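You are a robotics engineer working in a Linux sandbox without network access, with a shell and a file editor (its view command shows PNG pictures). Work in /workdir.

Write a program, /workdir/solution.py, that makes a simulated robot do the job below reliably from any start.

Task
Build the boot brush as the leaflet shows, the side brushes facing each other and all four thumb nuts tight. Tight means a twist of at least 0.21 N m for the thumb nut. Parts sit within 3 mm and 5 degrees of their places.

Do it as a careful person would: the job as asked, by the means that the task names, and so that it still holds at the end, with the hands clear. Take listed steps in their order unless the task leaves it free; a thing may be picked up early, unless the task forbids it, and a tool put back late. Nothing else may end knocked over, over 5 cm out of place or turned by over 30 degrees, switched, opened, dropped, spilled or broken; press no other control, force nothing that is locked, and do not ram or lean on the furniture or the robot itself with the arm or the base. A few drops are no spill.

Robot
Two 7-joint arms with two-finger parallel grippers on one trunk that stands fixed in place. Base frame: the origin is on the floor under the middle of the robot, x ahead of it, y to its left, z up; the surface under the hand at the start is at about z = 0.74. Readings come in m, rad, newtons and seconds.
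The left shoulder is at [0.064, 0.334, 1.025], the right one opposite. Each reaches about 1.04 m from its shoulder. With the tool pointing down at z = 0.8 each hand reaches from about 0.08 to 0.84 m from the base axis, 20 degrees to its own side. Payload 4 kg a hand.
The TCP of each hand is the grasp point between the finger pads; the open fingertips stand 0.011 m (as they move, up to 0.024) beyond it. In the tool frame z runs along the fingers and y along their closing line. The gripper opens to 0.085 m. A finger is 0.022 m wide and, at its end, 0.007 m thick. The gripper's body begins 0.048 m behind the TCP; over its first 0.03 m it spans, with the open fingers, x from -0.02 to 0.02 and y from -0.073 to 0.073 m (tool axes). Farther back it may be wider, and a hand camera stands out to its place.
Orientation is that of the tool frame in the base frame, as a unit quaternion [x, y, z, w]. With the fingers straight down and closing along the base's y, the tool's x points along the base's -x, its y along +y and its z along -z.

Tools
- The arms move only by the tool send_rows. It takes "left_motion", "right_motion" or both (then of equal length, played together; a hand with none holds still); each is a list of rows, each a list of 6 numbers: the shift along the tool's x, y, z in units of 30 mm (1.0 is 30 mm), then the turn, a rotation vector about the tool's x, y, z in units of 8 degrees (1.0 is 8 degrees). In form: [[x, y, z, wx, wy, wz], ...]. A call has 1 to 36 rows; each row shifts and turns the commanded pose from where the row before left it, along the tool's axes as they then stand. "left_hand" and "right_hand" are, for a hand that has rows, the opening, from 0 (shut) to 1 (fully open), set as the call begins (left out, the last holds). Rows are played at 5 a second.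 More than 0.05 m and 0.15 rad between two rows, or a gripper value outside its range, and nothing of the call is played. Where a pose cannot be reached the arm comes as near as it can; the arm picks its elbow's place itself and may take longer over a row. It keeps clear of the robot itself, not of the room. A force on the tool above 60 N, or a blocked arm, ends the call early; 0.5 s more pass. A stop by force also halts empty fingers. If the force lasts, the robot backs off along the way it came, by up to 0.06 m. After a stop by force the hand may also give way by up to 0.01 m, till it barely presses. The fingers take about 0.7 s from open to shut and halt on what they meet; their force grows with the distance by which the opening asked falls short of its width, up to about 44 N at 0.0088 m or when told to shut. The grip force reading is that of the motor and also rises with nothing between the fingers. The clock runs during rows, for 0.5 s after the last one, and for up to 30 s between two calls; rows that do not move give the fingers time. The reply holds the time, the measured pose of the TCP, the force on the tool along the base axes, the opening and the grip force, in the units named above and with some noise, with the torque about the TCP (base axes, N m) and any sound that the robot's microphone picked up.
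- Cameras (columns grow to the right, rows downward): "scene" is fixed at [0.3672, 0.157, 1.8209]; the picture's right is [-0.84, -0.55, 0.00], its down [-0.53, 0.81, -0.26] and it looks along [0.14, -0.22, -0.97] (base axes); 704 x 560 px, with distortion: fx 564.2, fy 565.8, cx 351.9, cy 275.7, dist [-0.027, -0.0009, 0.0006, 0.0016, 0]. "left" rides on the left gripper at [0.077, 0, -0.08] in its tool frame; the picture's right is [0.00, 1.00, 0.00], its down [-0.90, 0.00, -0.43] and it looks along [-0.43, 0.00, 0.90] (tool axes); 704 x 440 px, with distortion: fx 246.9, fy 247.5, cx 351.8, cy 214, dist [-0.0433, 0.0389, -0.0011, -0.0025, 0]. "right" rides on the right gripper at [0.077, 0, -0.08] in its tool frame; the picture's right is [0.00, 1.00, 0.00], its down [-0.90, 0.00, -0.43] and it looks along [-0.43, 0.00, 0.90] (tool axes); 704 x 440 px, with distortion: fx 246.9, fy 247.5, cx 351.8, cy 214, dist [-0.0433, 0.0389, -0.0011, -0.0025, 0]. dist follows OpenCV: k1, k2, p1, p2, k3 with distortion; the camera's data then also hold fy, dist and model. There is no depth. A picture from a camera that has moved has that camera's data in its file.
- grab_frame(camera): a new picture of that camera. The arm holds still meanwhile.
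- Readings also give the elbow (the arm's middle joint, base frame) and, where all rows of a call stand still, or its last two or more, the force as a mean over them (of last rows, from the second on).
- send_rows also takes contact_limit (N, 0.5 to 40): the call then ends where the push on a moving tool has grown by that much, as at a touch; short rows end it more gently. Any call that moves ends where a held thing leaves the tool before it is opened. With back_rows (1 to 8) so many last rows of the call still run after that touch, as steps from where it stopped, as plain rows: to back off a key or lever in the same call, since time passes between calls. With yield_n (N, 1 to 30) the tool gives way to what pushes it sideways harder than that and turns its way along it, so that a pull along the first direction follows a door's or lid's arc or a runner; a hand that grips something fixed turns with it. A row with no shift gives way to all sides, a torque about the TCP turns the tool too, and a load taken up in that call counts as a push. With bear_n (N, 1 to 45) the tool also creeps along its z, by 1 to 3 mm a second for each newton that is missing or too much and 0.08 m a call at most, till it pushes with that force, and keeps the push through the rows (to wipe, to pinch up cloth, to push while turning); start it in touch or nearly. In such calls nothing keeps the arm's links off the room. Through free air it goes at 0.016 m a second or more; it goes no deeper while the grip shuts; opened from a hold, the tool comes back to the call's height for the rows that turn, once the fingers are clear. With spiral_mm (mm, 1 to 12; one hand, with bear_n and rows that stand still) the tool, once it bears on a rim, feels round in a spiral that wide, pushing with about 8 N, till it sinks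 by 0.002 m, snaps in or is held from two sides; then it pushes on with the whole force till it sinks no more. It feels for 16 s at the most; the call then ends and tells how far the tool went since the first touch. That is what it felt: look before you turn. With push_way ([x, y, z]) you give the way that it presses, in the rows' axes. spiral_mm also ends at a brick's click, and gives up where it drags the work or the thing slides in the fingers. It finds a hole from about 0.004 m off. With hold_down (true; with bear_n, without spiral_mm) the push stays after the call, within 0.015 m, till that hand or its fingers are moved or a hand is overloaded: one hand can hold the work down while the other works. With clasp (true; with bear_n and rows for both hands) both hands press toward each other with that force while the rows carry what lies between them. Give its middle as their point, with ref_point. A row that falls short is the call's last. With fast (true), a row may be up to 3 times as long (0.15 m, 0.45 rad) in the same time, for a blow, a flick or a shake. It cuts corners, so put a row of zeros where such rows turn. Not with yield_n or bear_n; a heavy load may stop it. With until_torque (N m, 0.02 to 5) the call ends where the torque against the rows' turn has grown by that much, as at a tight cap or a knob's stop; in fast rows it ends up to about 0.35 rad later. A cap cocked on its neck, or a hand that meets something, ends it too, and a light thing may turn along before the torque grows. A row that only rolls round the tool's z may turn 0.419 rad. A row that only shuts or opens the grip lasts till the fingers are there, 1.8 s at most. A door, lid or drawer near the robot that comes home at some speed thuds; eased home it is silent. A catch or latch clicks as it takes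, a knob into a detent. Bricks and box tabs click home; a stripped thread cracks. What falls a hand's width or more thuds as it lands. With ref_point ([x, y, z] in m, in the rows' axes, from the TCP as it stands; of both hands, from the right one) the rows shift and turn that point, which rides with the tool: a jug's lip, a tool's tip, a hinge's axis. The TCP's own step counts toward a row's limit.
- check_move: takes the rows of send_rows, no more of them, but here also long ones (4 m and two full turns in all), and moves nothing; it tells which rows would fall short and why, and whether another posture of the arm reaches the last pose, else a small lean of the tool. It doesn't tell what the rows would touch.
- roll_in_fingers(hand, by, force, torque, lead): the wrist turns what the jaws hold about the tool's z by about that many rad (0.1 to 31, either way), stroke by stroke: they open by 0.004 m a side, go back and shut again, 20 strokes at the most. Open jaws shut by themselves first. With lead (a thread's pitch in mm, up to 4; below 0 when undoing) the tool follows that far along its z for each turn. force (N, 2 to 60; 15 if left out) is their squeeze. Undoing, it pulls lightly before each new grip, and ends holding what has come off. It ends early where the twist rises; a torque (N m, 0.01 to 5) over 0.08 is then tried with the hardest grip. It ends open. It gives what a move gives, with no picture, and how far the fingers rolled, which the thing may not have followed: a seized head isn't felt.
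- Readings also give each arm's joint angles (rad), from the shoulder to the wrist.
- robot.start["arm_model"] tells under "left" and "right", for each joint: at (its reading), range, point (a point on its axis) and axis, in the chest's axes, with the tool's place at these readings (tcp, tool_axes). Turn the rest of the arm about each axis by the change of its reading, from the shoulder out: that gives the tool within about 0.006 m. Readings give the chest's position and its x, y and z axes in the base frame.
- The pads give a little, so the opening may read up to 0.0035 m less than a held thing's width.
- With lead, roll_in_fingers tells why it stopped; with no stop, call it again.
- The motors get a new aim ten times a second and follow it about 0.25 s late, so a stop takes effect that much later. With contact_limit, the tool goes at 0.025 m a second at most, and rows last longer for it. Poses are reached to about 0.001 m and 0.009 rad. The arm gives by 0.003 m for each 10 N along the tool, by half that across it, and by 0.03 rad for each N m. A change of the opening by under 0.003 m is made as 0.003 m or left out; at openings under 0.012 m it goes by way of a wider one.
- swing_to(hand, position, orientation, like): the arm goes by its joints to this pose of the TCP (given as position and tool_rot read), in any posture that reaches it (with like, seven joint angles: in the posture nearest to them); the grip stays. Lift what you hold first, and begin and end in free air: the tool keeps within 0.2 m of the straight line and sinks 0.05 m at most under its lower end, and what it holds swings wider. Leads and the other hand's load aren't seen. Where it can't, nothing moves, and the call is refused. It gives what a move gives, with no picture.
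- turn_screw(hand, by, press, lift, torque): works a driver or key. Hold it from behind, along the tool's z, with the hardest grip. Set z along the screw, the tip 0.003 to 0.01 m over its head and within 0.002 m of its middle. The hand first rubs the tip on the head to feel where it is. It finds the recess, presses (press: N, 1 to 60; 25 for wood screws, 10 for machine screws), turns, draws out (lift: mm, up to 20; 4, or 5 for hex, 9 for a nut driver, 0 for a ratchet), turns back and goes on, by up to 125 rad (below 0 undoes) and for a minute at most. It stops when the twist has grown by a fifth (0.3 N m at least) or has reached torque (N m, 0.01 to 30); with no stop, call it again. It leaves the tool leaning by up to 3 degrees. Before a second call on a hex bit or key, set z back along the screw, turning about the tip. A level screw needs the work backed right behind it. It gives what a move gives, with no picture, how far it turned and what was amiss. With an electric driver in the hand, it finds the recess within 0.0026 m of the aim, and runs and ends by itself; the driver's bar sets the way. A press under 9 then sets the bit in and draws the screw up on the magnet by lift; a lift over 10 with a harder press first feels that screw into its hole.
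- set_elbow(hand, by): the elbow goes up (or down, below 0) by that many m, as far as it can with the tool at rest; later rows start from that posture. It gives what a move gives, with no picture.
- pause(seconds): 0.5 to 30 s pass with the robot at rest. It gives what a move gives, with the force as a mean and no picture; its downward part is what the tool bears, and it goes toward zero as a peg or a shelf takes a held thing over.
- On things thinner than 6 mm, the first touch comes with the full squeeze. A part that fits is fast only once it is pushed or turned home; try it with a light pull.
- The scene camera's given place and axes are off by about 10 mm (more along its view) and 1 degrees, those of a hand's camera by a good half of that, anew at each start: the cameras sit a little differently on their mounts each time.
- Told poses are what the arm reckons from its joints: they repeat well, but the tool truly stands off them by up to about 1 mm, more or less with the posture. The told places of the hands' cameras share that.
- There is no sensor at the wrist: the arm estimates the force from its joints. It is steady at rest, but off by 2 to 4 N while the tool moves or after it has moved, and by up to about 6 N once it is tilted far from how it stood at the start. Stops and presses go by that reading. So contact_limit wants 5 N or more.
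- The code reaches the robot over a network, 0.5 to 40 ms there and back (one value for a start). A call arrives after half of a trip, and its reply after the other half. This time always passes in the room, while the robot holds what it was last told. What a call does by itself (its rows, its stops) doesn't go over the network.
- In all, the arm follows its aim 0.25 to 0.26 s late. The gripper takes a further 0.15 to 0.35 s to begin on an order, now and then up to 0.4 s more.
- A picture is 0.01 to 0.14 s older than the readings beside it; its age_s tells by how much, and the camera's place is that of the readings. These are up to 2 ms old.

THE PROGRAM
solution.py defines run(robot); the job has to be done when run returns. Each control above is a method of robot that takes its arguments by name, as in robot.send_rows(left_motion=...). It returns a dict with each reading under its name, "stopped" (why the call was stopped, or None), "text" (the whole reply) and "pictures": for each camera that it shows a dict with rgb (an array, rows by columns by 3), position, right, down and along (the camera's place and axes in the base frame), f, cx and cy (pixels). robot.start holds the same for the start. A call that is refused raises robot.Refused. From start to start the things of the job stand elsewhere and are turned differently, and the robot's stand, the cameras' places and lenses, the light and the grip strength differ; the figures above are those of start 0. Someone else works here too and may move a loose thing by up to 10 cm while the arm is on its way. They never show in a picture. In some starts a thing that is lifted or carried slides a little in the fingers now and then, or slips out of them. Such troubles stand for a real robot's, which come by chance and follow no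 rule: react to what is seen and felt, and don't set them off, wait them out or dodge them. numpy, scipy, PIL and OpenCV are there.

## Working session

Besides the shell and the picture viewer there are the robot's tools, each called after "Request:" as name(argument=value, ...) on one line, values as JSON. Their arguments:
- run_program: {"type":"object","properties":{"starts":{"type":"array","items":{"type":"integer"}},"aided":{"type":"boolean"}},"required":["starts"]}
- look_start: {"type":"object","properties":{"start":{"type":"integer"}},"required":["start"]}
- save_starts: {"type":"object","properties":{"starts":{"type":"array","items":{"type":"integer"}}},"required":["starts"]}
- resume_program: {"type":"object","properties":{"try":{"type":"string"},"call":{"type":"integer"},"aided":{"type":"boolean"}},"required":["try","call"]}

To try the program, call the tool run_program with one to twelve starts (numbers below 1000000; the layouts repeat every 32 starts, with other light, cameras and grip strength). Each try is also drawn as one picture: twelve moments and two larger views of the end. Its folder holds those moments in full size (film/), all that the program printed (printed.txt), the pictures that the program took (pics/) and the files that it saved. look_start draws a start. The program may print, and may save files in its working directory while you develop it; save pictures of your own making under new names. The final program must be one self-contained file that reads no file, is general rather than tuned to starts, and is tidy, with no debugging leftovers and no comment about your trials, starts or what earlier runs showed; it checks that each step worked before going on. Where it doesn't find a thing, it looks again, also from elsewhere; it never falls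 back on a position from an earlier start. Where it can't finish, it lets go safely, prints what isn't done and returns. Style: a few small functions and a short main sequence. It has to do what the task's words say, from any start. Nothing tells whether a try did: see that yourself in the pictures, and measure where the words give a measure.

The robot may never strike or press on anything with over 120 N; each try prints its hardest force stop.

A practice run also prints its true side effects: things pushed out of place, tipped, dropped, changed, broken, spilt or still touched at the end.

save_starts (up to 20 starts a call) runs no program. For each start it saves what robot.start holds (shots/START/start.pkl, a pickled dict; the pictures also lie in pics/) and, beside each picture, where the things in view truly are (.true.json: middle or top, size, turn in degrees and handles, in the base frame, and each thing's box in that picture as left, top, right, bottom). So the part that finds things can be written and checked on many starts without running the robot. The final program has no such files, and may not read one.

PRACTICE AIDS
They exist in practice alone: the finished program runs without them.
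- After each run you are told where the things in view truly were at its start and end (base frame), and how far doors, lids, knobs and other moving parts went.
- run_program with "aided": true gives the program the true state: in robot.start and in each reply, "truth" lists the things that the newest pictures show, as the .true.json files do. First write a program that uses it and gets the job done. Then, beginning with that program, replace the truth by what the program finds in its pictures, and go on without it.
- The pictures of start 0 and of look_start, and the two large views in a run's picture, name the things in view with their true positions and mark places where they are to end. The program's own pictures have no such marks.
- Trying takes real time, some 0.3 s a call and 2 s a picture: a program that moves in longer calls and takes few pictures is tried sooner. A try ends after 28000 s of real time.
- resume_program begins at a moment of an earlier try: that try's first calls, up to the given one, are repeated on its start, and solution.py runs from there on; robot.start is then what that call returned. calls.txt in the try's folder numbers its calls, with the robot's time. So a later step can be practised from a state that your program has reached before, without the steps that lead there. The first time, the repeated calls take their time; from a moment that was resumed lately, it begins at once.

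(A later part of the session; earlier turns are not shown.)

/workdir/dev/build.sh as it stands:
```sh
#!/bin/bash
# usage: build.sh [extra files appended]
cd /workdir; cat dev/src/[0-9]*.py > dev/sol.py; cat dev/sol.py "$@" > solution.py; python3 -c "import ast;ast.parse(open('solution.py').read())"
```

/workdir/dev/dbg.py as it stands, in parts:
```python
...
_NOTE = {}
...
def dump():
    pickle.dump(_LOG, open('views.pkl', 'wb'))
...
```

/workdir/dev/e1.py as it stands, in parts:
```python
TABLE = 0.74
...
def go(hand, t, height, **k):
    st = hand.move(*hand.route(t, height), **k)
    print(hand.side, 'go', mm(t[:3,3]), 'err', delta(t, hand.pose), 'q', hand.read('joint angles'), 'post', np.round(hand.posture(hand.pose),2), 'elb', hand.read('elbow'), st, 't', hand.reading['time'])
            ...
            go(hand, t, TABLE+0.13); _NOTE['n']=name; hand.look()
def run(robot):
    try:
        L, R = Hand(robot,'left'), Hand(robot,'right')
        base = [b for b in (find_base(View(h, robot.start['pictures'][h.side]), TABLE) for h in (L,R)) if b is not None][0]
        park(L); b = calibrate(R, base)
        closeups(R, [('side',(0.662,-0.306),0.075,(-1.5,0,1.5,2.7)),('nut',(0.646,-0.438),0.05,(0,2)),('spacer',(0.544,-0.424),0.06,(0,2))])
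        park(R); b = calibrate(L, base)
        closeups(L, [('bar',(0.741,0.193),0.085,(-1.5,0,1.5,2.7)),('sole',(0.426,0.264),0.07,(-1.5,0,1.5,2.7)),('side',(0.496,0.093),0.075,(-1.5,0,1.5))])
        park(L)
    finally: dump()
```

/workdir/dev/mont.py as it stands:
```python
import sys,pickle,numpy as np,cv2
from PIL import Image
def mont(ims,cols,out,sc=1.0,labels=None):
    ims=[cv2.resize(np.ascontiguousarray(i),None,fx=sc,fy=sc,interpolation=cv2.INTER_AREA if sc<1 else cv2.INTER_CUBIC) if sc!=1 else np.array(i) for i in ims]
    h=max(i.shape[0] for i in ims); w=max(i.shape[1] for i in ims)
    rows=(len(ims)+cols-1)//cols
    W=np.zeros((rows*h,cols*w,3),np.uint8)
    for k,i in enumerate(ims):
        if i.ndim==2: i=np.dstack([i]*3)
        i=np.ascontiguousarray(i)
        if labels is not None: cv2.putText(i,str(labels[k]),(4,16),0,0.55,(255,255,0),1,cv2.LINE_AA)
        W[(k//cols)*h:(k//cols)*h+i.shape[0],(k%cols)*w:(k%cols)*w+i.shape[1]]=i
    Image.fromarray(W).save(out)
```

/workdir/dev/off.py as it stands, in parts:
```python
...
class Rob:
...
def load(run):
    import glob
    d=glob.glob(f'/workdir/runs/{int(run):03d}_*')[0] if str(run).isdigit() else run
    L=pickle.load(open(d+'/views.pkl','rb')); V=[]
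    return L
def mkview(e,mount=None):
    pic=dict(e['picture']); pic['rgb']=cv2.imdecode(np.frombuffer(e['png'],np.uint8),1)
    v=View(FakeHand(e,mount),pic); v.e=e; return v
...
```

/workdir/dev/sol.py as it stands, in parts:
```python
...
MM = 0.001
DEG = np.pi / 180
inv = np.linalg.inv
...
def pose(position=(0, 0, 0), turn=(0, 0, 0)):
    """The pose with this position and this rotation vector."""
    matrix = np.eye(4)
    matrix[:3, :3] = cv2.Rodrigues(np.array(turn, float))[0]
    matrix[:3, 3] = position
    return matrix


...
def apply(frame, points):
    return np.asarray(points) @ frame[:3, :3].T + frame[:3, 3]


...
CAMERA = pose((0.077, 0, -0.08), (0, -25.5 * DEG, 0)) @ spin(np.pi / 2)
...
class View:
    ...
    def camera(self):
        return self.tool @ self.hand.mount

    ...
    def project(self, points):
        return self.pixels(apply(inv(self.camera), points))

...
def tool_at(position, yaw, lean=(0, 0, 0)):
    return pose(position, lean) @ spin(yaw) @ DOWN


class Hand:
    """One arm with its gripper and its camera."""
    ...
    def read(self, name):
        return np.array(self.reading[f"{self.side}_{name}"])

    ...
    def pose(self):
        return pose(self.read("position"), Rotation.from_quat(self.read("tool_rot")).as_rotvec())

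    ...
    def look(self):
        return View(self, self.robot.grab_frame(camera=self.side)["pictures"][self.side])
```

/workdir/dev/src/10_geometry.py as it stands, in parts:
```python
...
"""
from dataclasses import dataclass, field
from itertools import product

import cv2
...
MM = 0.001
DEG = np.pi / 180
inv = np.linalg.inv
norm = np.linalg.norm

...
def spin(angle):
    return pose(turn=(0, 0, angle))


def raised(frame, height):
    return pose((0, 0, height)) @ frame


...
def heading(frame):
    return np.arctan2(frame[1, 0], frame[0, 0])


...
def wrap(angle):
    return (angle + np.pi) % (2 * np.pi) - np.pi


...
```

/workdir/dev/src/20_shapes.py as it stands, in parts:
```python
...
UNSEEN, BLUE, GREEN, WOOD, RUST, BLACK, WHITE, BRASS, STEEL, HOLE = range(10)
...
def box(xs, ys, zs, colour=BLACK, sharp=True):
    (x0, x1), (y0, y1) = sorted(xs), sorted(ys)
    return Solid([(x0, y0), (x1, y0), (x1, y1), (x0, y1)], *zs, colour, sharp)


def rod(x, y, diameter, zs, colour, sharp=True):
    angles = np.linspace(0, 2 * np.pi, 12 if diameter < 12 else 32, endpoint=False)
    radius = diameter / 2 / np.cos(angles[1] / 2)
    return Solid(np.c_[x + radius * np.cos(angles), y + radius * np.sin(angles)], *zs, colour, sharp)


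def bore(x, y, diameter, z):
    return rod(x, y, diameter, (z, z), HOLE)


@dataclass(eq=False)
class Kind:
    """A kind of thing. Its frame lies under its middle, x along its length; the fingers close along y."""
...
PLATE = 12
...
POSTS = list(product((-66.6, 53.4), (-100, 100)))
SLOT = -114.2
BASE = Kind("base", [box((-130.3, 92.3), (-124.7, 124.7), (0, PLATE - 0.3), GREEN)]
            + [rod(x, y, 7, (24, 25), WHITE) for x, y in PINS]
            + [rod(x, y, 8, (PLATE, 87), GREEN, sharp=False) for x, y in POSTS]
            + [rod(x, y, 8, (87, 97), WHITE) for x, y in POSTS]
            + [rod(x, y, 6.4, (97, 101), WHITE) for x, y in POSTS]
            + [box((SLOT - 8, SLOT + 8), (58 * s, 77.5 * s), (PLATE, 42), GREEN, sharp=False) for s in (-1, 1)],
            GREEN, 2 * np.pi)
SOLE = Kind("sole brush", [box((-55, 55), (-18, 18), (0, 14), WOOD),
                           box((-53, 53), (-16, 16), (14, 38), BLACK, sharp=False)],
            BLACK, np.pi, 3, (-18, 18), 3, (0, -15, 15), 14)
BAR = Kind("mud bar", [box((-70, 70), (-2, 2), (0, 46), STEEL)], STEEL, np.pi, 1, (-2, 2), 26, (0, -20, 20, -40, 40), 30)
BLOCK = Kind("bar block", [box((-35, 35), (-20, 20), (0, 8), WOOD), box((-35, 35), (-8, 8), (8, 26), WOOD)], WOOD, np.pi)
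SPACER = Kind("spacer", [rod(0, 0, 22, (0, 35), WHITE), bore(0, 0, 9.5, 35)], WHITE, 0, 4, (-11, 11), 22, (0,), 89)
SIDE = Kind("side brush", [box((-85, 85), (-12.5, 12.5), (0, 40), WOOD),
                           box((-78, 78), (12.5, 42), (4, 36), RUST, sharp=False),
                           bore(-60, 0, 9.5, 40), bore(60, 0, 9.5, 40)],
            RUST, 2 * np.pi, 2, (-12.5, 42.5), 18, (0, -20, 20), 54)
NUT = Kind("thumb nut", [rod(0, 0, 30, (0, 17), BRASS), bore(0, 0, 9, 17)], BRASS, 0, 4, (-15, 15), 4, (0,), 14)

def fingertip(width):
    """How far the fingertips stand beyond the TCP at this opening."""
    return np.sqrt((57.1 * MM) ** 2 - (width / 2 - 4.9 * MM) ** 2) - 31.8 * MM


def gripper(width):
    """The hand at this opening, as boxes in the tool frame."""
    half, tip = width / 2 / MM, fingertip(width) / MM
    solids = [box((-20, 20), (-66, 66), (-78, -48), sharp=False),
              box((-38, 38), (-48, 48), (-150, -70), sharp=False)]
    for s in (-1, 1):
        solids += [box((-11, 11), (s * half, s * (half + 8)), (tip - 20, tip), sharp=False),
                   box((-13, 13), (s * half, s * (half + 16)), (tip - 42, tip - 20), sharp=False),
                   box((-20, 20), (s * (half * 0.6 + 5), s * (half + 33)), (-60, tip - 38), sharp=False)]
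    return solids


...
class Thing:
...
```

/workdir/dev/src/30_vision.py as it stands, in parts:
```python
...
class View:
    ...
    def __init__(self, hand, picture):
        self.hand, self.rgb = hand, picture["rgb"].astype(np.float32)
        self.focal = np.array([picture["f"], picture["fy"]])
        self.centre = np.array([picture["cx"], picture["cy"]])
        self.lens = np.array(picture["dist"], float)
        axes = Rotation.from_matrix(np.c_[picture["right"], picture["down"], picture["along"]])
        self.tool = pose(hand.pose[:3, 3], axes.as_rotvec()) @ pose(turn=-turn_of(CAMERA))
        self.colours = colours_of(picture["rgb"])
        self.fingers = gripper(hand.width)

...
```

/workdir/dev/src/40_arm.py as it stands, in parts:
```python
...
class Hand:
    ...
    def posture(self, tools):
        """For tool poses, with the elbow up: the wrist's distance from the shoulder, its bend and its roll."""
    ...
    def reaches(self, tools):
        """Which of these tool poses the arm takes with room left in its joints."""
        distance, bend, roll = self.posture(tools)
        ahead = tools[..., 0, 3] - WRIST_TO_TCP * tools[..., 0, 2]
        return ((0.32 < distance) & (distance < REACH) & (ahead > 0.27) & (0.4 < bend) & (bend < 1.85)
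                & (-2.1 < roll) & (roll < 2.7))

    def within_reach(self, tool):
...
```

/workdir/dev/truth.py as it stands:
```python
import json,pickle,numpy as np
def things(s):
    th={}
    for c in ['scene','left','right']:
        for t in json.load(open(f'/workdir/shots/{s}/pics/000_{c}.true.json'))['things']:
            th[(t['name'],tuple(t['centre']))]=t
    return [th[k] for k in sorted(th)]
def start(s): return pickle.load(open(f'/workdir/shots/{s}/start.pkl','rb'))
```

View /workdir/pics/a.png

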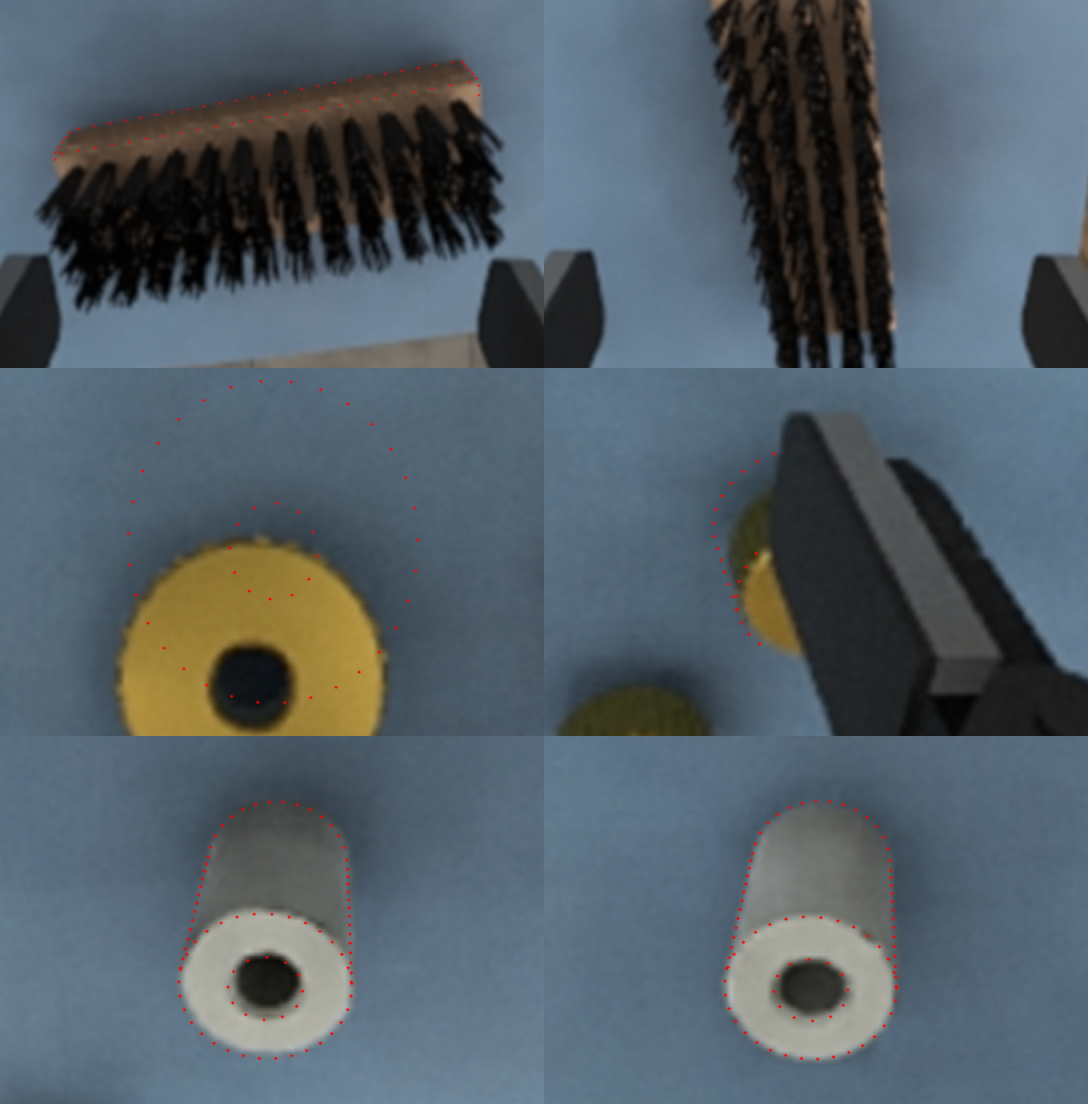

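```bash
cd /workdir; python3 - <<'E'
import re
p='dev/src/20_shapes.py'; s=open(p).read()
s=s.replace("""[box((-55, 55), (-18, 18), (0, 14), WOOD),
                           box((-53, 53), (-16, 16), (14, 38), BLACK, sharp=False)]""","""[box((-55, 55), (-18, 18), (0, 15), WOOD),
                           box((-53, 53), (-16, 16), (15, 39), BLACK, sharp=False)]""")
s=s.replace("[box((-35, 35), (-20, 20), (0, 8), WOOD), box((-35, 35), (-8, 8), (8, 26), WOOD)]","[box((-40, 40), (-28, 28), (0, 8), WOOD), box((-40, 40), (-12, 12), (8, 26), WOOD)]")
s=s.replace("bore(0, 0, 9.5, 35)","bore(0, 0, 8.7, 35)").replace("(-12.5, 12.5), (0, 40)","(-13, 13), (0, 40)").replace("(12.5, 42), (4, 36)","(13, 42), (4, 36)").replace("9.5, 40)","9.2, 40)").replace("(-12.5, 42.5)","(-13, 42)")
open(p,'w').write(s)
E
python3 - <<'E'
s=open('/workdir/dev/e1.py').read()
s=s[:s.index('def run(robot)')]+'''def run(robot):
    try:
        L, R = Hand(robot,'left'), Hand(robot,'right')
        L.mount = CAMERA @ pose(np.array([-1.51,-2.09,-2.19])*MM, np.array([.07,.24,-.74])*DEG)
        R.mount = CAMERA @ pose(np.array([9.02,5.31,0.71])*MM, np.array([-.79,.37,.19])*DEG)
        t = tool_at((0.5,-0.06,0.95), -np.pi/2+np.pi, np.array([1,0,0])*55*DEG)
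        t = tool_at((0.5,-0.06,0.93), np.pi/2, np.array([1,0,0])*60*DEG)
        go(L, tool_at((0.5,0.1,0.9), np.pi), 0.95)
        t = tool_at((0.5,-0.08,0.9), -np.pi/2, np.array([1,0,0])*62*DEG)
        go(R, t, 0.95)
        for yaw,w in ((np.pi,0.085),(np.pi/2,0.085),(np.pi/2,0.036),(np.pi/2,0.004),(0,0.036)):
            go(L, tool_at((0.5,0.1,0.9), yaw), 0.9, width=w); _NOTE['other']=(L.pose,L.width); R.reading=L.reading; R.look()
    finally: dump()
'''
open('/workdir/dev/e2.py','w').write(s)
E
dev/build.sh dev/dbg.py dev/e2.py
```

```text
(no output)
```

Request:
run_program(starts=[0], aided=true)

```text
start 0: the program ran to its end; ended at 25 s after 12 calls; force stops 0; side effects: none; picture: runs/010_start0/film.png
truly, at the start (base frame, m): boot brush base middle [0.501, -0.104, 0.79], turned -89.0 degrees; sole brush middle [0.426, 0.264, 0.759], turned -88.0 degrees; sole brush middle [0.708, 0.025, 0.759], turned -165.0 degrees; sole brush middle [0.64, 0.133, 0.759], turned -108.0 degrees; mud bar middle [0.741, 0.193, 0.771], turned -111.0 degrees; side brush middle [0.496, 0.093, 0.76], turned -90.0 degrees; side brush middle [0.662, -0.306, 0.76], turned -89.0 degrees; post spacer middle [0.544, -0.424, 0.757], turned 162.0 degrees; post spacer middle [0.435, -0.346, 0.757], turned -158.0 degrees; post spacer middle [0.489, -0.369, 0.757], turned 11.0 degrees; post spacer middle [0.618, -0.495, 0.757], turned 11.0 degrees; thumb nut middle [0.646, -0.438, 0.748], turned 176.0 degrees; thumb nut middle [0.787, -0.433, 0.748], turned -120.0 degrees; thumb nut middle [0.701, -0.514, 0.748], turned -31.0 degrees; thumb nut middle [0.419, -0.438, 0.748], turned 122.0 degrees
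truly, at the end (base frame, m): boot brush base middle [0.501, -0.104, 0.79], turned -89.0 degrees; sole brush middle [0.426, 0.264, 0.759], turned -88.0 degrees; sole brush middle [0.708, 0.025, 0.759], turned -165.0 degrees; sole brush middle [0.64, 0.133, 0.759], turned -108.0 degrees; mud bar middle [0.741, 0.193, 0.771], turned -111.0 degrees; side brush middle [0.496, 0.093, 0.76], turned -90.0 degrees; side brush middle [0.662, -0.306, 0.76], turned -89.0 degrees; post spacer middle [0.544, -0.424, 0.757], turned 162.0 degrees; post spacer middle [0.435, -0.346, 0.757], turned -158.0 degrees; post spacer middle [0.489, -0.369, 0.757], turned 11.0 degrees; post spacer middle [0.618, -0.495, 0.757], turned 11.0 degrees; thumb nut middle [0.646, -0.438, 0.748], turned 176.0 degrees; thumb nut middle [0.787, -0.433, 0.748], turned -120.0 degrees; thumb nut middle [0.701, -0.514, 0.748], turned -31.0 degrees; thumb nut middle [0.419, -0.438, 0.748], turned 122.0 degrees; bar block middle [0.741, 0.193, 0.753], turned -21.0 degrees
left go [500. 100. 900.] err [-0.2  0.3  1.1] [ 0.   -0.11 -0.11] q [ 0.855  0.632  0.609  1.569 -0.394  1.068 -0.147] post [ 0.53  1.01 -0.48] elb [0.23   0.1452 1.3621] None t 6.2
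right go [500. -80. 900.] err [-0.67 -0.    0.02] [0.21 0.05 0.13] q [-0.731  1.251 -1.227  1.855  0.045  0.503  1.534] post [0.44 1.17 2.61] elb [ 0.3489 -0.603   1.1631] None t 11.5
left go [500. 100. 900.] err [ 0.   0.2 -0.4] [-0.    0.   -0.11] q [ 0.855  0.63   0.609  1.567 -0.393  1.072 -0.147] post [ 0.53  1.01 -0.48] elb [0.2292 0.1449 1.3629] None t 12.8
left go [500. 100. 900.] err [ 0.1 -0.5 -0.4] [0.16 0.16 0.16] q [ 0.597  0.578  0.187  1.56  -0.119  1.009  1.196] post [0.53 1.   1.09] elb [0.254 0.205 1.377] None t 16.5
left go [500. 100. 900.] err [-0.2 -0.1 -0.2] [ 0.   -0.32  0.16] q [ 0.6    0.583  0.188  1.553 -0.115  1.019  1.19 ] post [0.53 1.01 1.09] elb [0.255  0.2029 1.376 ] None t 18.6
left go [500. 100. 900.] err [-0.4  0.8  0.6] [-0.24  0.4   0.08] q [ 0.59   0.579  0.182  1.562 -0.126  1.012  1.201] post [0.53 1.01 1.1 ] elb [0.255 0.206 1.376] None t 20.7
left go [500. 100. 900.] err [-0.6 -0.8 -0.3] [-0.23 -0.23 -0.34] q [ 0.356  0.593 -0.202  1.546  0.138  1.016  2.539] post [0.53 1.01 2.65] elb [0.2811 0.254  1.374 ] None t 24.9
```

```bash
cd /workdir/dev; python3 - <<'E'
from off import *
L=load(10); ims=[]
for e in L[:4]:
    v=mkview(e); T,w=e['note']['other']; sc=2.2
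    im=cv2.resize(v.rgb.astype(np.uint8),None,fx=sc,fy=sc,interpolation=cv2.INTER_CUBIC)
    im=np.clip(255*(im/255.)**0.6,0,255).astype(np.uint8)
    # grid in the plane of the tool that faces the camera
    eye=apply(inv(T),v.camera[:3,3]); ax=0 if abs(eye[1])>abs(eye[0]) else 1
    for a in range(-120,121,20):
        for z in range(-200,41,20):
            p=np.zeros(3); p[ax]=a; p[2]=z
            q=(v.project(apply(T,[p*1e-3]))[0]+.5)*sc
            cv2.circle(im,tuple(q.astype(int)),2,(255,0,0) if a%100 and z%100 else (0,255,0),-1)
    print(eye)
    c=((v.project(apply(T,[[0,0,-.08]]))[0]+.5)*sc).astype(int); ims.append(cv2.copyMakeBorder(im,500,500,500,500,0)[c[1]+500-300:c[1]+500+300,c[0]+500-330:c[0]+500+330])
mont(ims,2,'/workdir/pics/a.png')
E
```

```text
[ 0.0087  0.2185 -0.1012]
[ 0.2189 -0.0096 -0.1005]
[ 0.2183 -0.0097 -0.1025]
[ 0.2198 -0.0098 -0.1006]
```

View /workdir/pics/a.png

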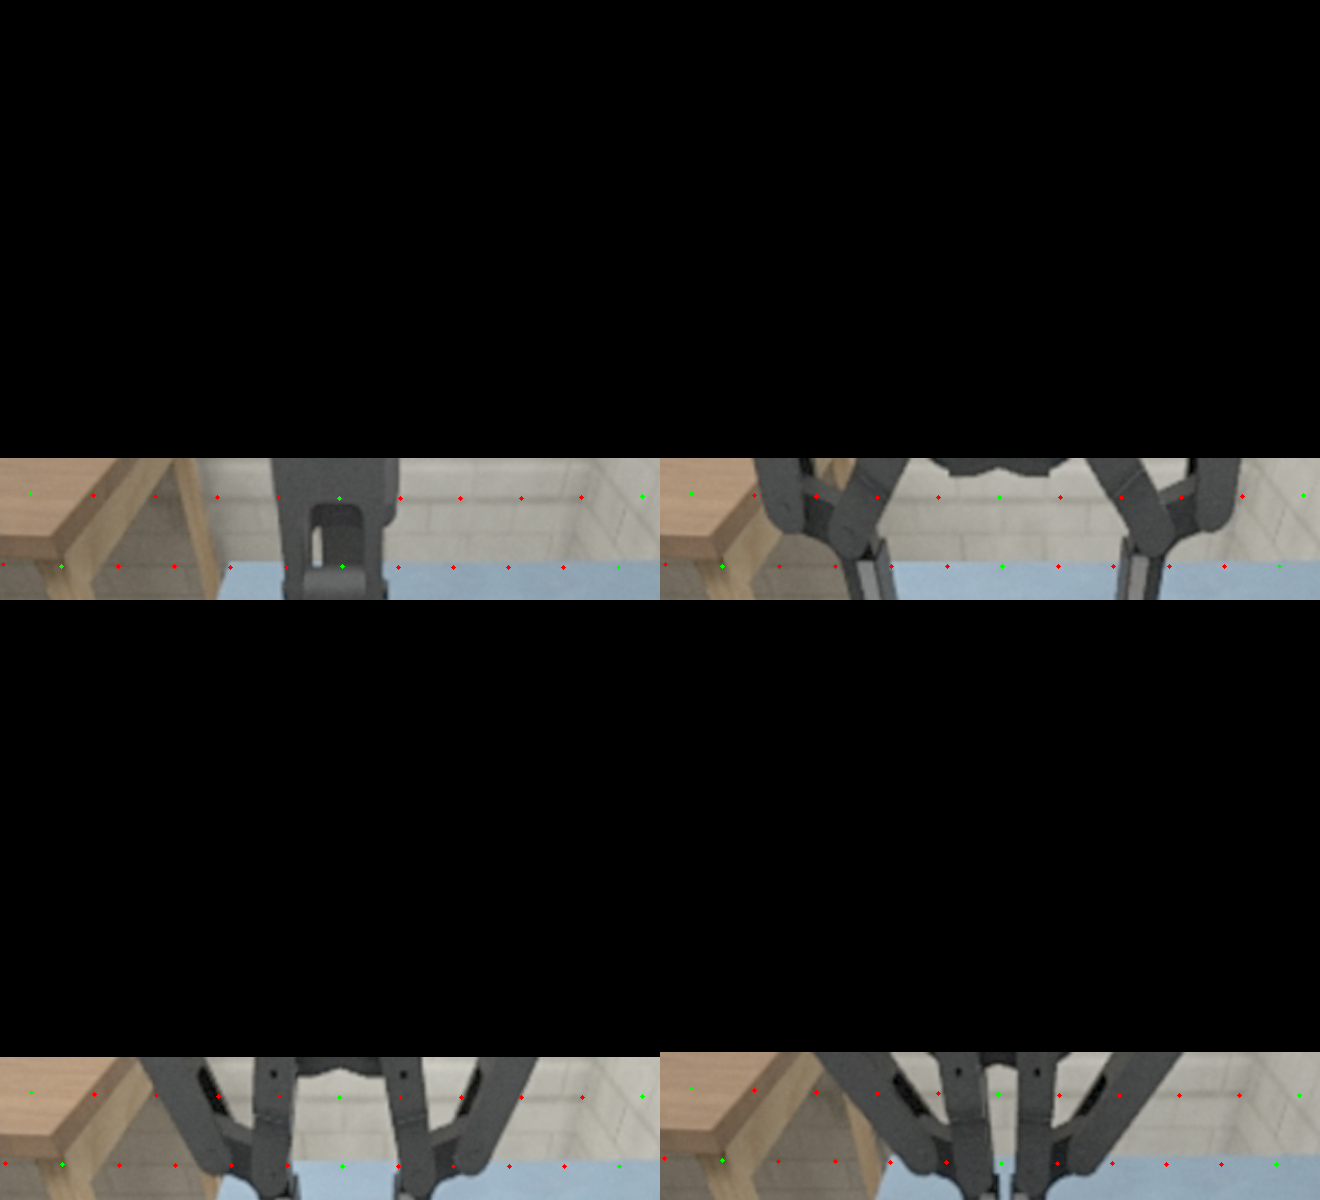

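```bash
cd /workdir; sed -i 's/t = tool_at((0.5,-0.08,0.9), -np.pi\/2, np.array(\[1,0,0\])\*62\*DEG)/t = tool_at((0.5,-0.04,0.96), np.pi\/2, np.array([1,0,0])*62*DEG)/; s/(0.5,0.1,0.9)/(0.5,0.14,0.85)/g' dev/e2.py; dev/build.sh dev/dbg.py dev/e2.py
```

```text
(no output)
```

Request:
run_program(starts=[0], aided=true)

```text
start 0: the program ran to its end; ended at 30 s after 13 calls; force stops 0; side effects: none; picture: runs/011_start0/film.png
truly, at the start (base frame, m): boot brush base middle [0.501, -0.104, 0.79], turned -89.0 degrees; sole brush middle [0.426, 0.264, 0.759], turned -88.0 degrees; sole brush middle [0.708, 0.025, 0.759], turned -165.0 degrees; sole brush middle [0.64, 0.133, 0.759], turned -108.0 degrees; mud bar middle [0.741, 0.193, 0.771], turned -111.0 degrees; side brush middle [0.496, 0.093, 0.76], turned -90.0 degrees; side brush middle [0.662, -0.306, 0.76], turned -89.0 degrees; post spacer middle [0.544, -0.424, 0.757], turned 162.0 degrees; post spacer middle [0.435, -0.346, 0.757], turned -158.0 degrees; post spacer middle [0.489, -0.369, 0.757], turned 11.0 degrees; post spacer middle [0.618, -0.495, 0.757], turned 11.0 degrees; thumb nut middle [0.646, -0.438, 0.748], turned 176.0 degrees; thumb nut middle [0.787, -0.433, 0.748], turned -120.0 degrees; thumb nut middle [0.701, -0.514, 0.748], turned -31.0 degrees; thumb nut middle [0.419, -0.438, 0.748], turned 122.0 degrees
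truly, at the end (base frame, m): boot brush base middle [0.501, -0.104, 0.79], turned -89.0 degrees; sole brush middle [0.426, 0.264, 0.759], turned -88.0 degrees; sole brush middle [0.708, 0.025, 0.759], turned -165.0 degrees; sole brush middle [0.64, 0.133, 0.759], turned -108.0 degrees; mud bar middle [0.741, 0.193, 0.771], turned -111.0 degrees; side brush middle [0.456, 0.17, 0.76], turned -94.0 degrees; side brush middle [0.662, -0.306, 0.76], turned -89.0 degrees; post spacer middle [0.544, -0.424, 0.757], turned 162.0 degrees; post spacer middle [0.435, -0.346, 0.757], turned -158.0 degrees; post spacer middle [0.489, -0.369, 0.757], turned 11.0 degrees; post spacer middle [0.618, -0.495, 0.757], turned 11.0 degrees; thumb nut middle [0.646, -0.438, 0.748], turned 176.0 degrees; thumb nut middle [0.787, -0.433, 0.748], turned -120.0 degrees; thumb nut middle [0.701, -0.514, 0.748], turned -31.0 degrees; thumb nut middle [0.419, -0.438, 0.748], turned 122.0 degrees; bar block middle [0.741, 0.193, 0.753], turned -21.0 degrees
left go [500. 140. 850.] err [0.  0.2 0.6] [-0.11 -0.11 -0.34] q [ 0.763  0.665  0.562  1.691 -0.433  0.913 -0.03 ] post [ 0.5   0.85 -0.41] elb [0.254  0.1532 1.3541] None t 6.4
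right go [500. -40. 960.] err [ 0.32 -0.2  -0.39] [-0.11  0.13 -0.03] q [-0.398  0.771 -0.667  1.841 -0.969  0.794 -0.902] post [ 0.45  1.16 -0.7 ] elb [ 0.3251 -0.4489  1.3292] None t 16.6
left go [500. 140. 850.] err [-0.6  0.4  0.6] [0.11 0.   0.34] q [ 0.775  0.668  0.578  1.693 -0.438  0.915 -0.017] post [ 0.5   0.85 -0.41] elb [0.2531 0.1499 1.353 ] None t 18.3
left go [500. 140. 850.] err [-0.5 -0.3  0. ] [-0.  0. -0.] q [ 0.527  0.62   0.19   1.682 -0.145  0.853  1.295] post [0.5  0.85 1.16] elb [0.275 0.211 1.367] None t 22.4
left go [500. 140. 850.] err [0.5 0.2 0.3] [ 0.24  0.08 -0.  ] q [ 0.518  0.616  0.171  1.686 -0.133  0.845  1.281] post [0.5  0.84 1.16] elb [0.2749 0.2141 1.3669] None t 24.3
left go [500. 140. 850.] err [-0.3 -0.5 -0.5] [-0.24  0.08 -0.  ] q [ 0.522  0.62   0.185  1.677 -0.145  0.86   1.295] post [0.5  0.85 1.17] elb [0.2749 0.2121 1.367 ] None t 26.2
left go [500. 140. 850.] err [-0.2  0.4  0.2] [-0.23 -0.23 -0.11] q [ 0.283  0.63  -0.194  1.674  0.159  0.85   2.597] post [0.5  0.84 2.72] elb [0.299  0.2671 1.3659] None t 30.3
```

```bash
cd /workdir/dev; cat > t10.py <<'E'
from off import *
L=load(11); ims=[]
for e in L[:4]:
    v=mkview(e); T,w=e['note']['other']; sc=2.2
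    im=cv2.resize(v.rgb.astype(np.uint8),None,fx=sc,fy=sc,interpolation=cv2.INTER_CUBIC)
    im=np.clip(255*(im/255.)**0.6,0,255).astype(np.uint8)
    eye=apply(inv(T),v.camera[:3,3]); ax=0 if abs(eye[1])>abs(eye[0]) else 1
    for a in range(-120,121,20):
        for z in range(-200,41,20):
            p=np.zeros(3); p[ax]=a; p[2]=z
            q=(v.project(apply(T,[p*1e-3]))[0]+.5)*sc
            cv2.circle(im,tuple(q.astype(int)),2,(255,0,0) if a%100 and z%100 else (0,255,0),-1)
    print(eye)
    c=((v.project(apply(T,[[0,0,-.07]]))[0]+.5)*sc).astype(int); ims.append(cv2.copyMakeBorder(im,500,500,500,500,0)[c[1]+500-280:c[1]+500+280,c[0]+500-300:c[0]+500+300])
mont(ims,2,'/workdir/pics/a.png')
E
python3 t10.py
```

```text
[-0.0064  0.286  -0.0864]
[ 0.287   0.009  -0.0852]
[ 0.2862  0.0081 -0.0852]
[ 0.287   0.0096 -0.0843]
```

View /workdir/pics/a.png

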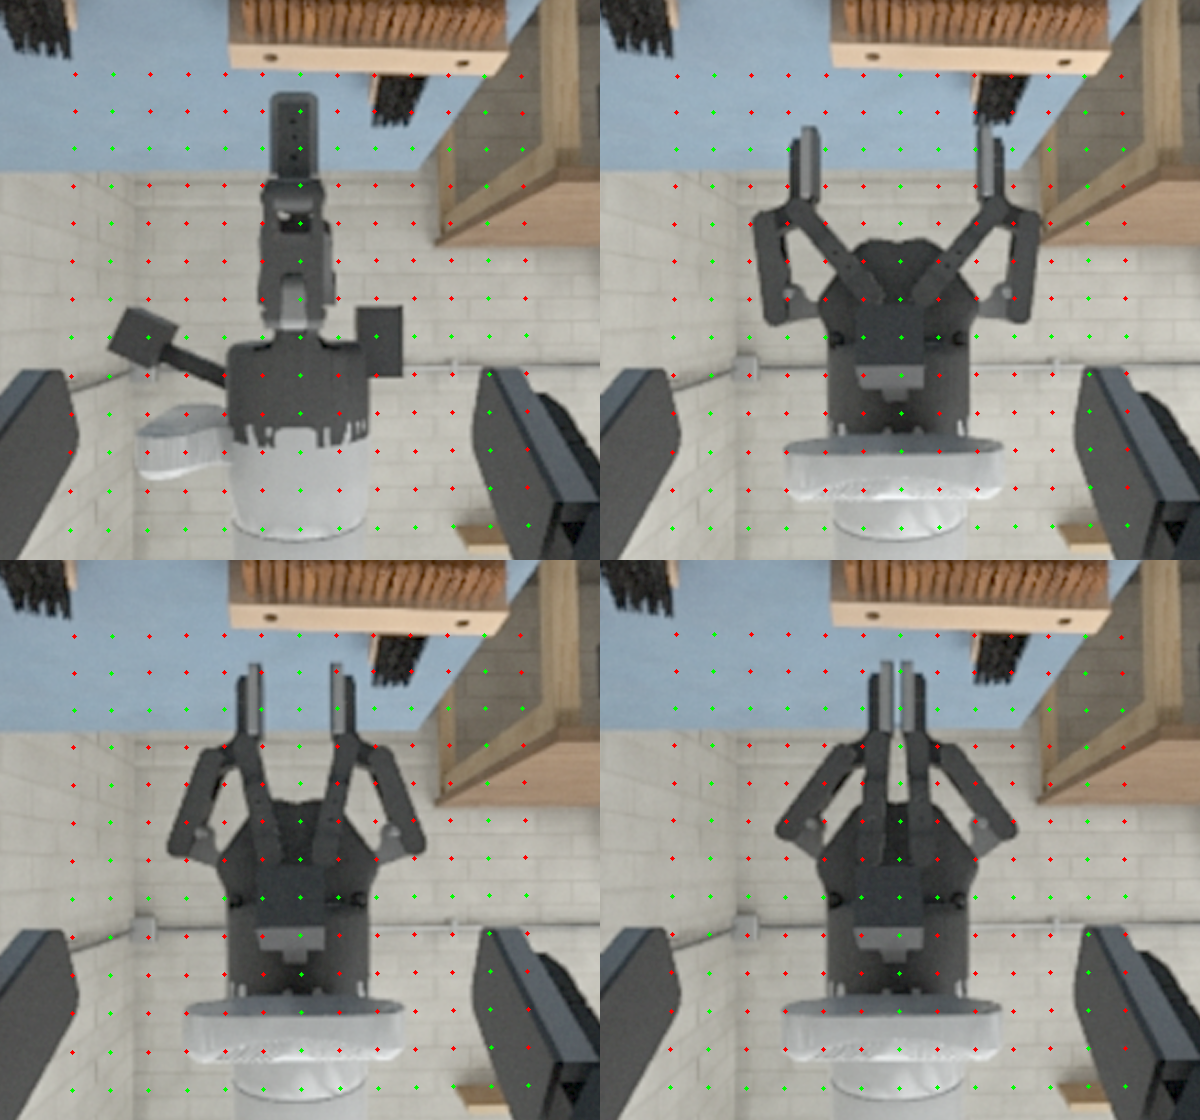

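```bash
cd /workdir; python3 - <<'E'
p='dev/src/20_shapes.py'; s=open(p).read()
a=s.index('def gripper(width):'); b=s.index('@dataclass(eq=False)\nclass Thing')
s=s[:a]+'''def fingers(width):
    """The fingers and their links at this opening, as boxes in the tool frame."""
    half, tip = width / 2 / MM, fingertip(width) / MM
    solids = [box((-20, 20), (-half - 33, half + 33), (-78, -48), sharp=False)]
    for s in (-1, 1):
        solids += [box((-11, 11), (s * half, s * (half + 7.5)), (tip - 7, tip), sharp=False),
                   box((-11, 11), (s * half, s * (half + 13.5)), (tip - 38, tip - 7), sharp=False),
                   box((-18, 18), (s * half * 0.7, s * (half + 31)), (-48, tip - 39), sharp=False)]
    return solids


HAND_BODY = [box((-20, 20), (-72, 72), (-95, -62), sharp=False), rod(0, 0, 84, (-310, -98), BLACK, sharp=False),
             box((40, 100), (-18, 18), (-120, -80), sharp=False), box((-58, -30), (-18, 18), (-120, -82), sharp=False),
             box((35, 86), (-47, 47), (-172, -134), sharp=False)]


@lru_cache
def hand_points(width):
    """Points all over the hand at this opening, in the tool frame."""
    points = []
    for solid in fingers(width) + HAND_BODY:
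        low, high = solid.corners.min(0), solid.corners.max(0)
        axes = [np.linspace(a, b, int((b - a) / (9 * MM)) + 2) for a, b in zip(low, high)]
        lattice = np.stack(np.meshgrid(*axes), -1).reshape(-1, 3)
        depth = (solid.offsets - lattice @ solid.normals.T).min(1)
        points.append(lattice[abs(depth) < 3 * MM])
    return np.concatenate(points)


'''+s[b:]
open(p,'w').write(s)
p='dev/src/10_geometry.py'; s=open(p).read()
s=s.replace("from dataclasses import dataclass, field\n","from dataclasses import dataclass\nfrom functools import lru_cache\n").replace("DEG = np.pi / 180\n","DEG = np.pi / 180\nTABLE = 0.74\n")
open(p,'w').write(s)
p='dev/src/30_vision.py'; s=open(p).read()
s=s.replace("gripper(hand.width)","fingers(hand.width)")
open(p,'w').write(s)
E
cat > dev/src/50_plan.py <<'E'
# ---------------------------------------------------------------- planning

CELL = 2 * MM
GRID = (700, 900)
GRID_CORNER = np.array([0, -0.9])
LEANS = np.array([-55, -45, -35, -25, -15, 0, 15, 25, 35, 45, 55]) * DEG
SLEWS = np.array([0, -8, 8, -16, 16]) * DEG
PICK_GAP, PLACE_GAP = 8 * MM, 4 * MM
LIFT = 50 * MM


def cells(points):
    index = np.clip(((points[..., :2] - GRID_CORNER) / CELL).astype(np.int32), 0, np.subtract(GRID, 1))
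    return index[..., 0], index[..., 1]


def heights_of(things):
    """A map of how high these things stand."""
    heights = np.full(GRID, TABLE, np.float32)
    shapes = [apply(thing.pose, solid.corners) for thing in things for solid in thing.kind.solids]
    for corners in sorted(shapes, key=lambda corners: corners[:, 2].max()):
        cv2.fillConvexPoly(heights, cv2.convexHull(np.stack(cells(corners)[::-1], 1).astype(np.int32)), corners[:, 2].max())
    return heights


def widened(heights, margin):
    size = 1 + 2 * round(margin / CELL)
    return cv2.dilate(heights, cv2.getStructuringElement(cv2.MORPH_ELLIPSE, (size, size)))


class Room:
    """The room that a hand has among the obstacles, which are given as a map of heights."""

    def __init__(self, heights):
        self.maps = [widened(heights, margin * MM) for margin in (2, 6, 12)]

    def tightness(self, tools, points):
        """For each tool pose: 0 with ample room, more the closer the points come to something, infinite if they touch."""
        placed = np.einsum("nij,mj->nmi", tools[:, :3, :3], points, optimize=True) + tools[:, None, :3, 3]
        index = cells(placed)
        touch, close, near = ((placed[..., 2] < heights[index] + 1.5 * MM).any(1) for heights in self.maps)
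        return np.where(touch, np.inf, 0.5 * close + 0.15 * near)


@lru_cache
def grips_of(kind):
    """The tool's poses, in a part's frame, in which the hand may hold it, and what each costs."""
    own = widened(heights_of([Thing(kind, pose((0.5, 0, TABLE)))]), 0)
    grips, costs = [], []
    for offset, lean, flip in product(kind.grip_offsets, LEANS, (0, np.pi)):
        height = kind.tip_height * MM + 7 * MM * np.cos(lean) + 11 * MM * abs(np.sin(lean))
        grip = tool_at((offset * MM, np.mean(kind.sides) * MM, height), flip, (0, lean, 0))
        grip = grip @ pose((0, 0, 7 * MM - fingertip(kind.width)))
        points = apply(pose((0.5, 0, TABLE)) @ grip, hand_points(kind.width + 2 * PICK_GAP))
        if (points[:, 2] > own[cells(points)] + MM).all():
            grips.append(grip)
            costs.append(lean ** 2 + 0.3 * abs(lean) + 0.01 * abs(offset))
    return np.array(grips), np.array(costs)


def alike(kind, frame):
    """The poses that cannot be told from this one."""
    return np.array([frame @ spin(angle) for angle in np.arange(0, 2 * np.pi - 0.01, kind.period or 15 * DEG)])


def holds(hand, kind, frames, extra, room, gap, rise):
    """For each grip: the best of these poses of the part to hold it in, and what that costs."""
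    grips = grips_of(kind)[0]
    tools = frames[None] @ grips[:, None]
    fine = hand.reaches(tools) & hand.reaches(raised(tools, rise))
    costs = np.where(fine, hand.strain(tools) + extra, np.inf)
    if fine.any():
        costs[fine] += room.tightness(tools[fine], hand_points(kind.width + 2 * gap))
    return frames[costs.argmin(1)], costs.min(1)


@dataclass
class Plan:
    hand: Hand
    part: Thing
    grip: np.ndarray    # the tool in the part's frame
    start: np.ndarray   # the part's pose, once the fingers have shut on it
    goal: np.ndarray
    cost: float


def plan_transfer(hand, part, goal, pick_room, place_room, rise, upright):
    """The best way for this hand to take the part and put it at the goal; its cost is infinite if there is none."""
    kind = part.kind
    slews = SLEWS if kind.period else SLEWS[:1]
    starts = np.concatenate([alike(kind, part.pose @ spin(slew)) for slew in slews])
    extra = np.repeat(6 * abs(slews), len(starts) // len(slews))
    starts, taking = holds(hand, kind, starts, extra, pick_room, PICK_GAP, LIFT)
    goals, placing = holds(hand, kind, alike(kind, goal), 0, place_room, PLACE_GAP, rise)
    grips, costs = grips_of(kind)
    costs = costs + taking + placing + np.where(upright & (grips[:, 2, 2] > -0.999), np.inf, 0)
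    best = costs.argmin()
    return Plan(hand, part, grips[best], starts[best], goals[best], costs[best])


E
python3 - <<'E'
p='/workdir/dev/src/40_arm.py'; s=open(p).read()
s=s.replace('''                & (-2.1 < roll) & (roll < 2.7))
''','''                & (-2.4 < roll) & (roll < 2.9) & (self.sign * tools[..., 1, 3] > -0.3))

    def strain(self, tools):
        """A small cost for tool poses near the ends of the arm's reach and of the wrist's roll."""
        distance, _, roll = self.posture(tools)
        return 8 * np.maximum(distance - 0.69, 0) + 0.02 * (roll - 0.3) ** 2
''')
open(p,'w').write(s)
p='/workdir/dev/src/20_shapes.py'; s=open(p).read()
s=s.replace('''def fingertip(width):''','''SEATS = ([(SOLE, pose((x * MM, 0, PLATE * MM)) @ spin(np.pi / 2)) for x in (0, -62, 62)]
         + [(BAR, pose((SLOT * MM, 0, PLATE * MM)) @ spin(np.pi / 2))]
         + [(SPACER, pose(np.multiply((x, y, PLATE), MM))) for x, y in POSTS]
         + [(SIDE, pose(np.multiply((-6.6, y, PLATE + 35), MM)) @ spin(turn)) for y, turn in ((-100, 0), (100, np.pi))]
         + [(NUT, pose(np.multiply((x, y, PLATE + 75), MM))) for x, y in POSTS])


def fingertip(width):''')
open(p,'w').write(s)
E
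dev/build.sh; cd dev; cat >> off.py <<'E'
KINDS={'boot brush base':BASE,'sole brush':SOLE,'mud bar':BAR,'post spacer':SPACER,'side brush':SIDE,'thumb nut':NUT,'bar block':BLOCK}
def from_truth(t):
    k=KINDS[t['name']]; yaw=np.radians(t['yaw']+{BASE:90,SIDE:-90,BLOCK:90}.get(k,0)); f=spin(yaw)
    f[:2,3]=np.array(t['centre'][:2])-apply(f,k.middle)[:2]; f[2,3]=t['foot_top_z'][0]; return Thing(k,f)
def layout(s):
    th=[from_truth(t) for t in true_things(s) if t['name'] in KINDS and t['name']!='bar block']
    th+=[Thing(BLOCK,raised(t.pose,-.008)) for t in th if t.kind is BAR]
    return th
E
cat > t11.py <<'E'
from off import *
print(len(hand_points(.05)),[ (k.name,len(grips_of(k)[0])) for k in (SOLE,BAR,SPACER,SIDE,NUT)])
for s in range(32):
    st=start(s); H=[Hand(Rob(st),x) for x in('left','right')]; th=layout(s); base=[t for t in th if t.kind is BASE][0]
    loose=[t for t in th if t.kind is not BASE]; fixed=[base]; line=f'{s:2d} n{len(th)} '; t0=time.time()
    for kind,seat in SEATS:
        goal=base.pose@seat; P=[]
        for part in [t for t in loose if t.kind is kind]:
            room=Room(heights_of([t for t in loose+fixed if t is not part]))
            P+=[plan_transfer(h,part,goal,room,room,(kind.entry+10)*MM,False) for h in H]
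        if not P: line+=' none '; continue
        p=min(P,key=lambda p:p.cost); loose.remove(p.part); fixed.append(Thing(kind,goal))
        sl=np.degrees(abs(wrap(2*(heading(p.start)-heading(p.part.pose)))))/2 if kind.period else 0
        line+=(' %s%02d%s'%(p.hand.side[0],np.degrees(np.arccos(-p.grip[2,2])).round(),'/%d'%round(sl) if sl>1 else '') if np.isfinite(p.cost) else ' XX').ljust(6)
    print(line,'%.0fs'%(time.time()-t0))
E
python3 t11.py
```

```text
2294 [('sole brush', 58), ('mud bar', 110), ('spacer', 22), ('side brush', 54), ('thumb nut', 20)]
 0 n16  l00   l00   l00   l00   r00   r00   r00   r00   r00   r00   r00   r00   r00   r15   3s
 1 n16  l00   l00   l00   l35/8 r00   l25   r35   l35   r00   l00   r00   r15   r00   r15   2s
 2 n16  l00   l00   l00   l00   r00   l00   r00   r15   r00   l00   r00   l15   r00   r15   3s
 3 n16  l00   l00   l00   l25   r00   r00   r00   l35   r00   l00   r00   r00   r00   r15   2s
 4 n16  l00   l00   XX    l15   r00   r00   r00   r35   r00   l00   r00   r00   r15   r15   2s
 5 n16  l00   l00   XX    l00   r00   l25   r00   r35   l00   r00   r00   r00   r15   r15   3s
 6 n16  r00   l00   XX    l00   r00   r00   r25   r35   r00   l00   r00   r00   r15   r15   2s
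 7 n16  l00   l00   r00   l00   r00   r00   r00   r00   r00   r00   r00   r00   r00   r15   3s
 8 n16  l00   XX    l00   l45/8 l35   r15   r00   r00   l00   r00   l15   r15   r35   r45   2s
 9 n16  l00   l00   l00   l00   r00   r15   r15   l15   r00   l00   l00   r00   r00   l00   3s
10 n16  l00   l00   XX    l00   l35   r00   l00   r00   l00   r00   l15   r00   l00   r00   2s
11 n16  l00   l00   XX    l00   r00   r00   r00   r25   l00   l15   r00   r00   r00   r15   3s
12 n16  l00   l00   l00/16 l15   l00   r00   r00   r15   l00   l00   r00   r00   r00   r25   3s
13 n16  l00   l00   l00   l15   r35   r15   r00   r00   l00   r00   l00   l15   r00   r15   2s
14 n16  l00   l00   l00   l00   l00   r25   r00   r00   r00   r00   r00   r00   r00   r15   3s
15 n16  r00   l00   l00   l15   r00   r00   r00   r00   r00   r00   r00   r00   r00   r00   2s
16 n16  l00   l00   XX    l00   r00   r00   l15   r00   l00   r00   r00   r00   r15   r15   2s
17 n16  l00   l00   l00   l15   l00   r35   r00   r00   r00   l15   r00   l15   r00   r00   3s
18 n16  l00   l00   l00   l00   l00   r00   r00   r00   r00   l00   r00   r00   r15   l15   3s
19 n16  l00   l00   l00   l00   r00   l00   r00   r25   l00   l15   r00   r00   r00   l15   3s
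20 n16  l00   l00   l00   l00   l00   r00   r00   r00   r00   l45/16 r00   r00   r00   r00   3s
21 n16  r00   l00   l00   l00   l00   r00   r00   r00   r00   l15   r00   r00   r00   r15   3s
22 n16  l00   l00   l00   l45/8 l00   r00   r00   r00   l00   r00   r00   r00   r00   r15   2s
23 n16  l00   l00   XX    l00   r00   r00   l00   l00   l00   r00   l00   r00   r00   r15   3s
24 n16  r00   XX    XX    l35/16 r00   r00   r35   l35   r15   r00   r00   r00   r15   XX    2s
25 n16  l00   l00   XX    l00   l00   r00   r00   r15   r00   l00   r00   r00   r00   r15   2s
26 n16  l00   r00   l00   l00   r00   r00   r35   r35   r00   l00   r00   r00   r15   r00   2s
27 n16  r00   l00   XX    l15   r00   r00   r00   r25   l00   r15   r00   r00   r00   r15   3s
28 n16  l00   l00   l00   l00   r00   l00   r35   r25   l00   r15   r00   r15   r15   r25   3s
29 n16  r00   l00   r00   l00   r00   r00   r00   r35   r00   r15   r00   r00   r00   r00   2s
30 n16  l00   l00   l00   l00   r35   r00   r25   r00   l00   r00   l15   l00   r25   r00   2s
31 n16  l00   l00   XX    l00   l00   r00   r00   l35   l00   l00   r00   r00   r00   r15   3s
```

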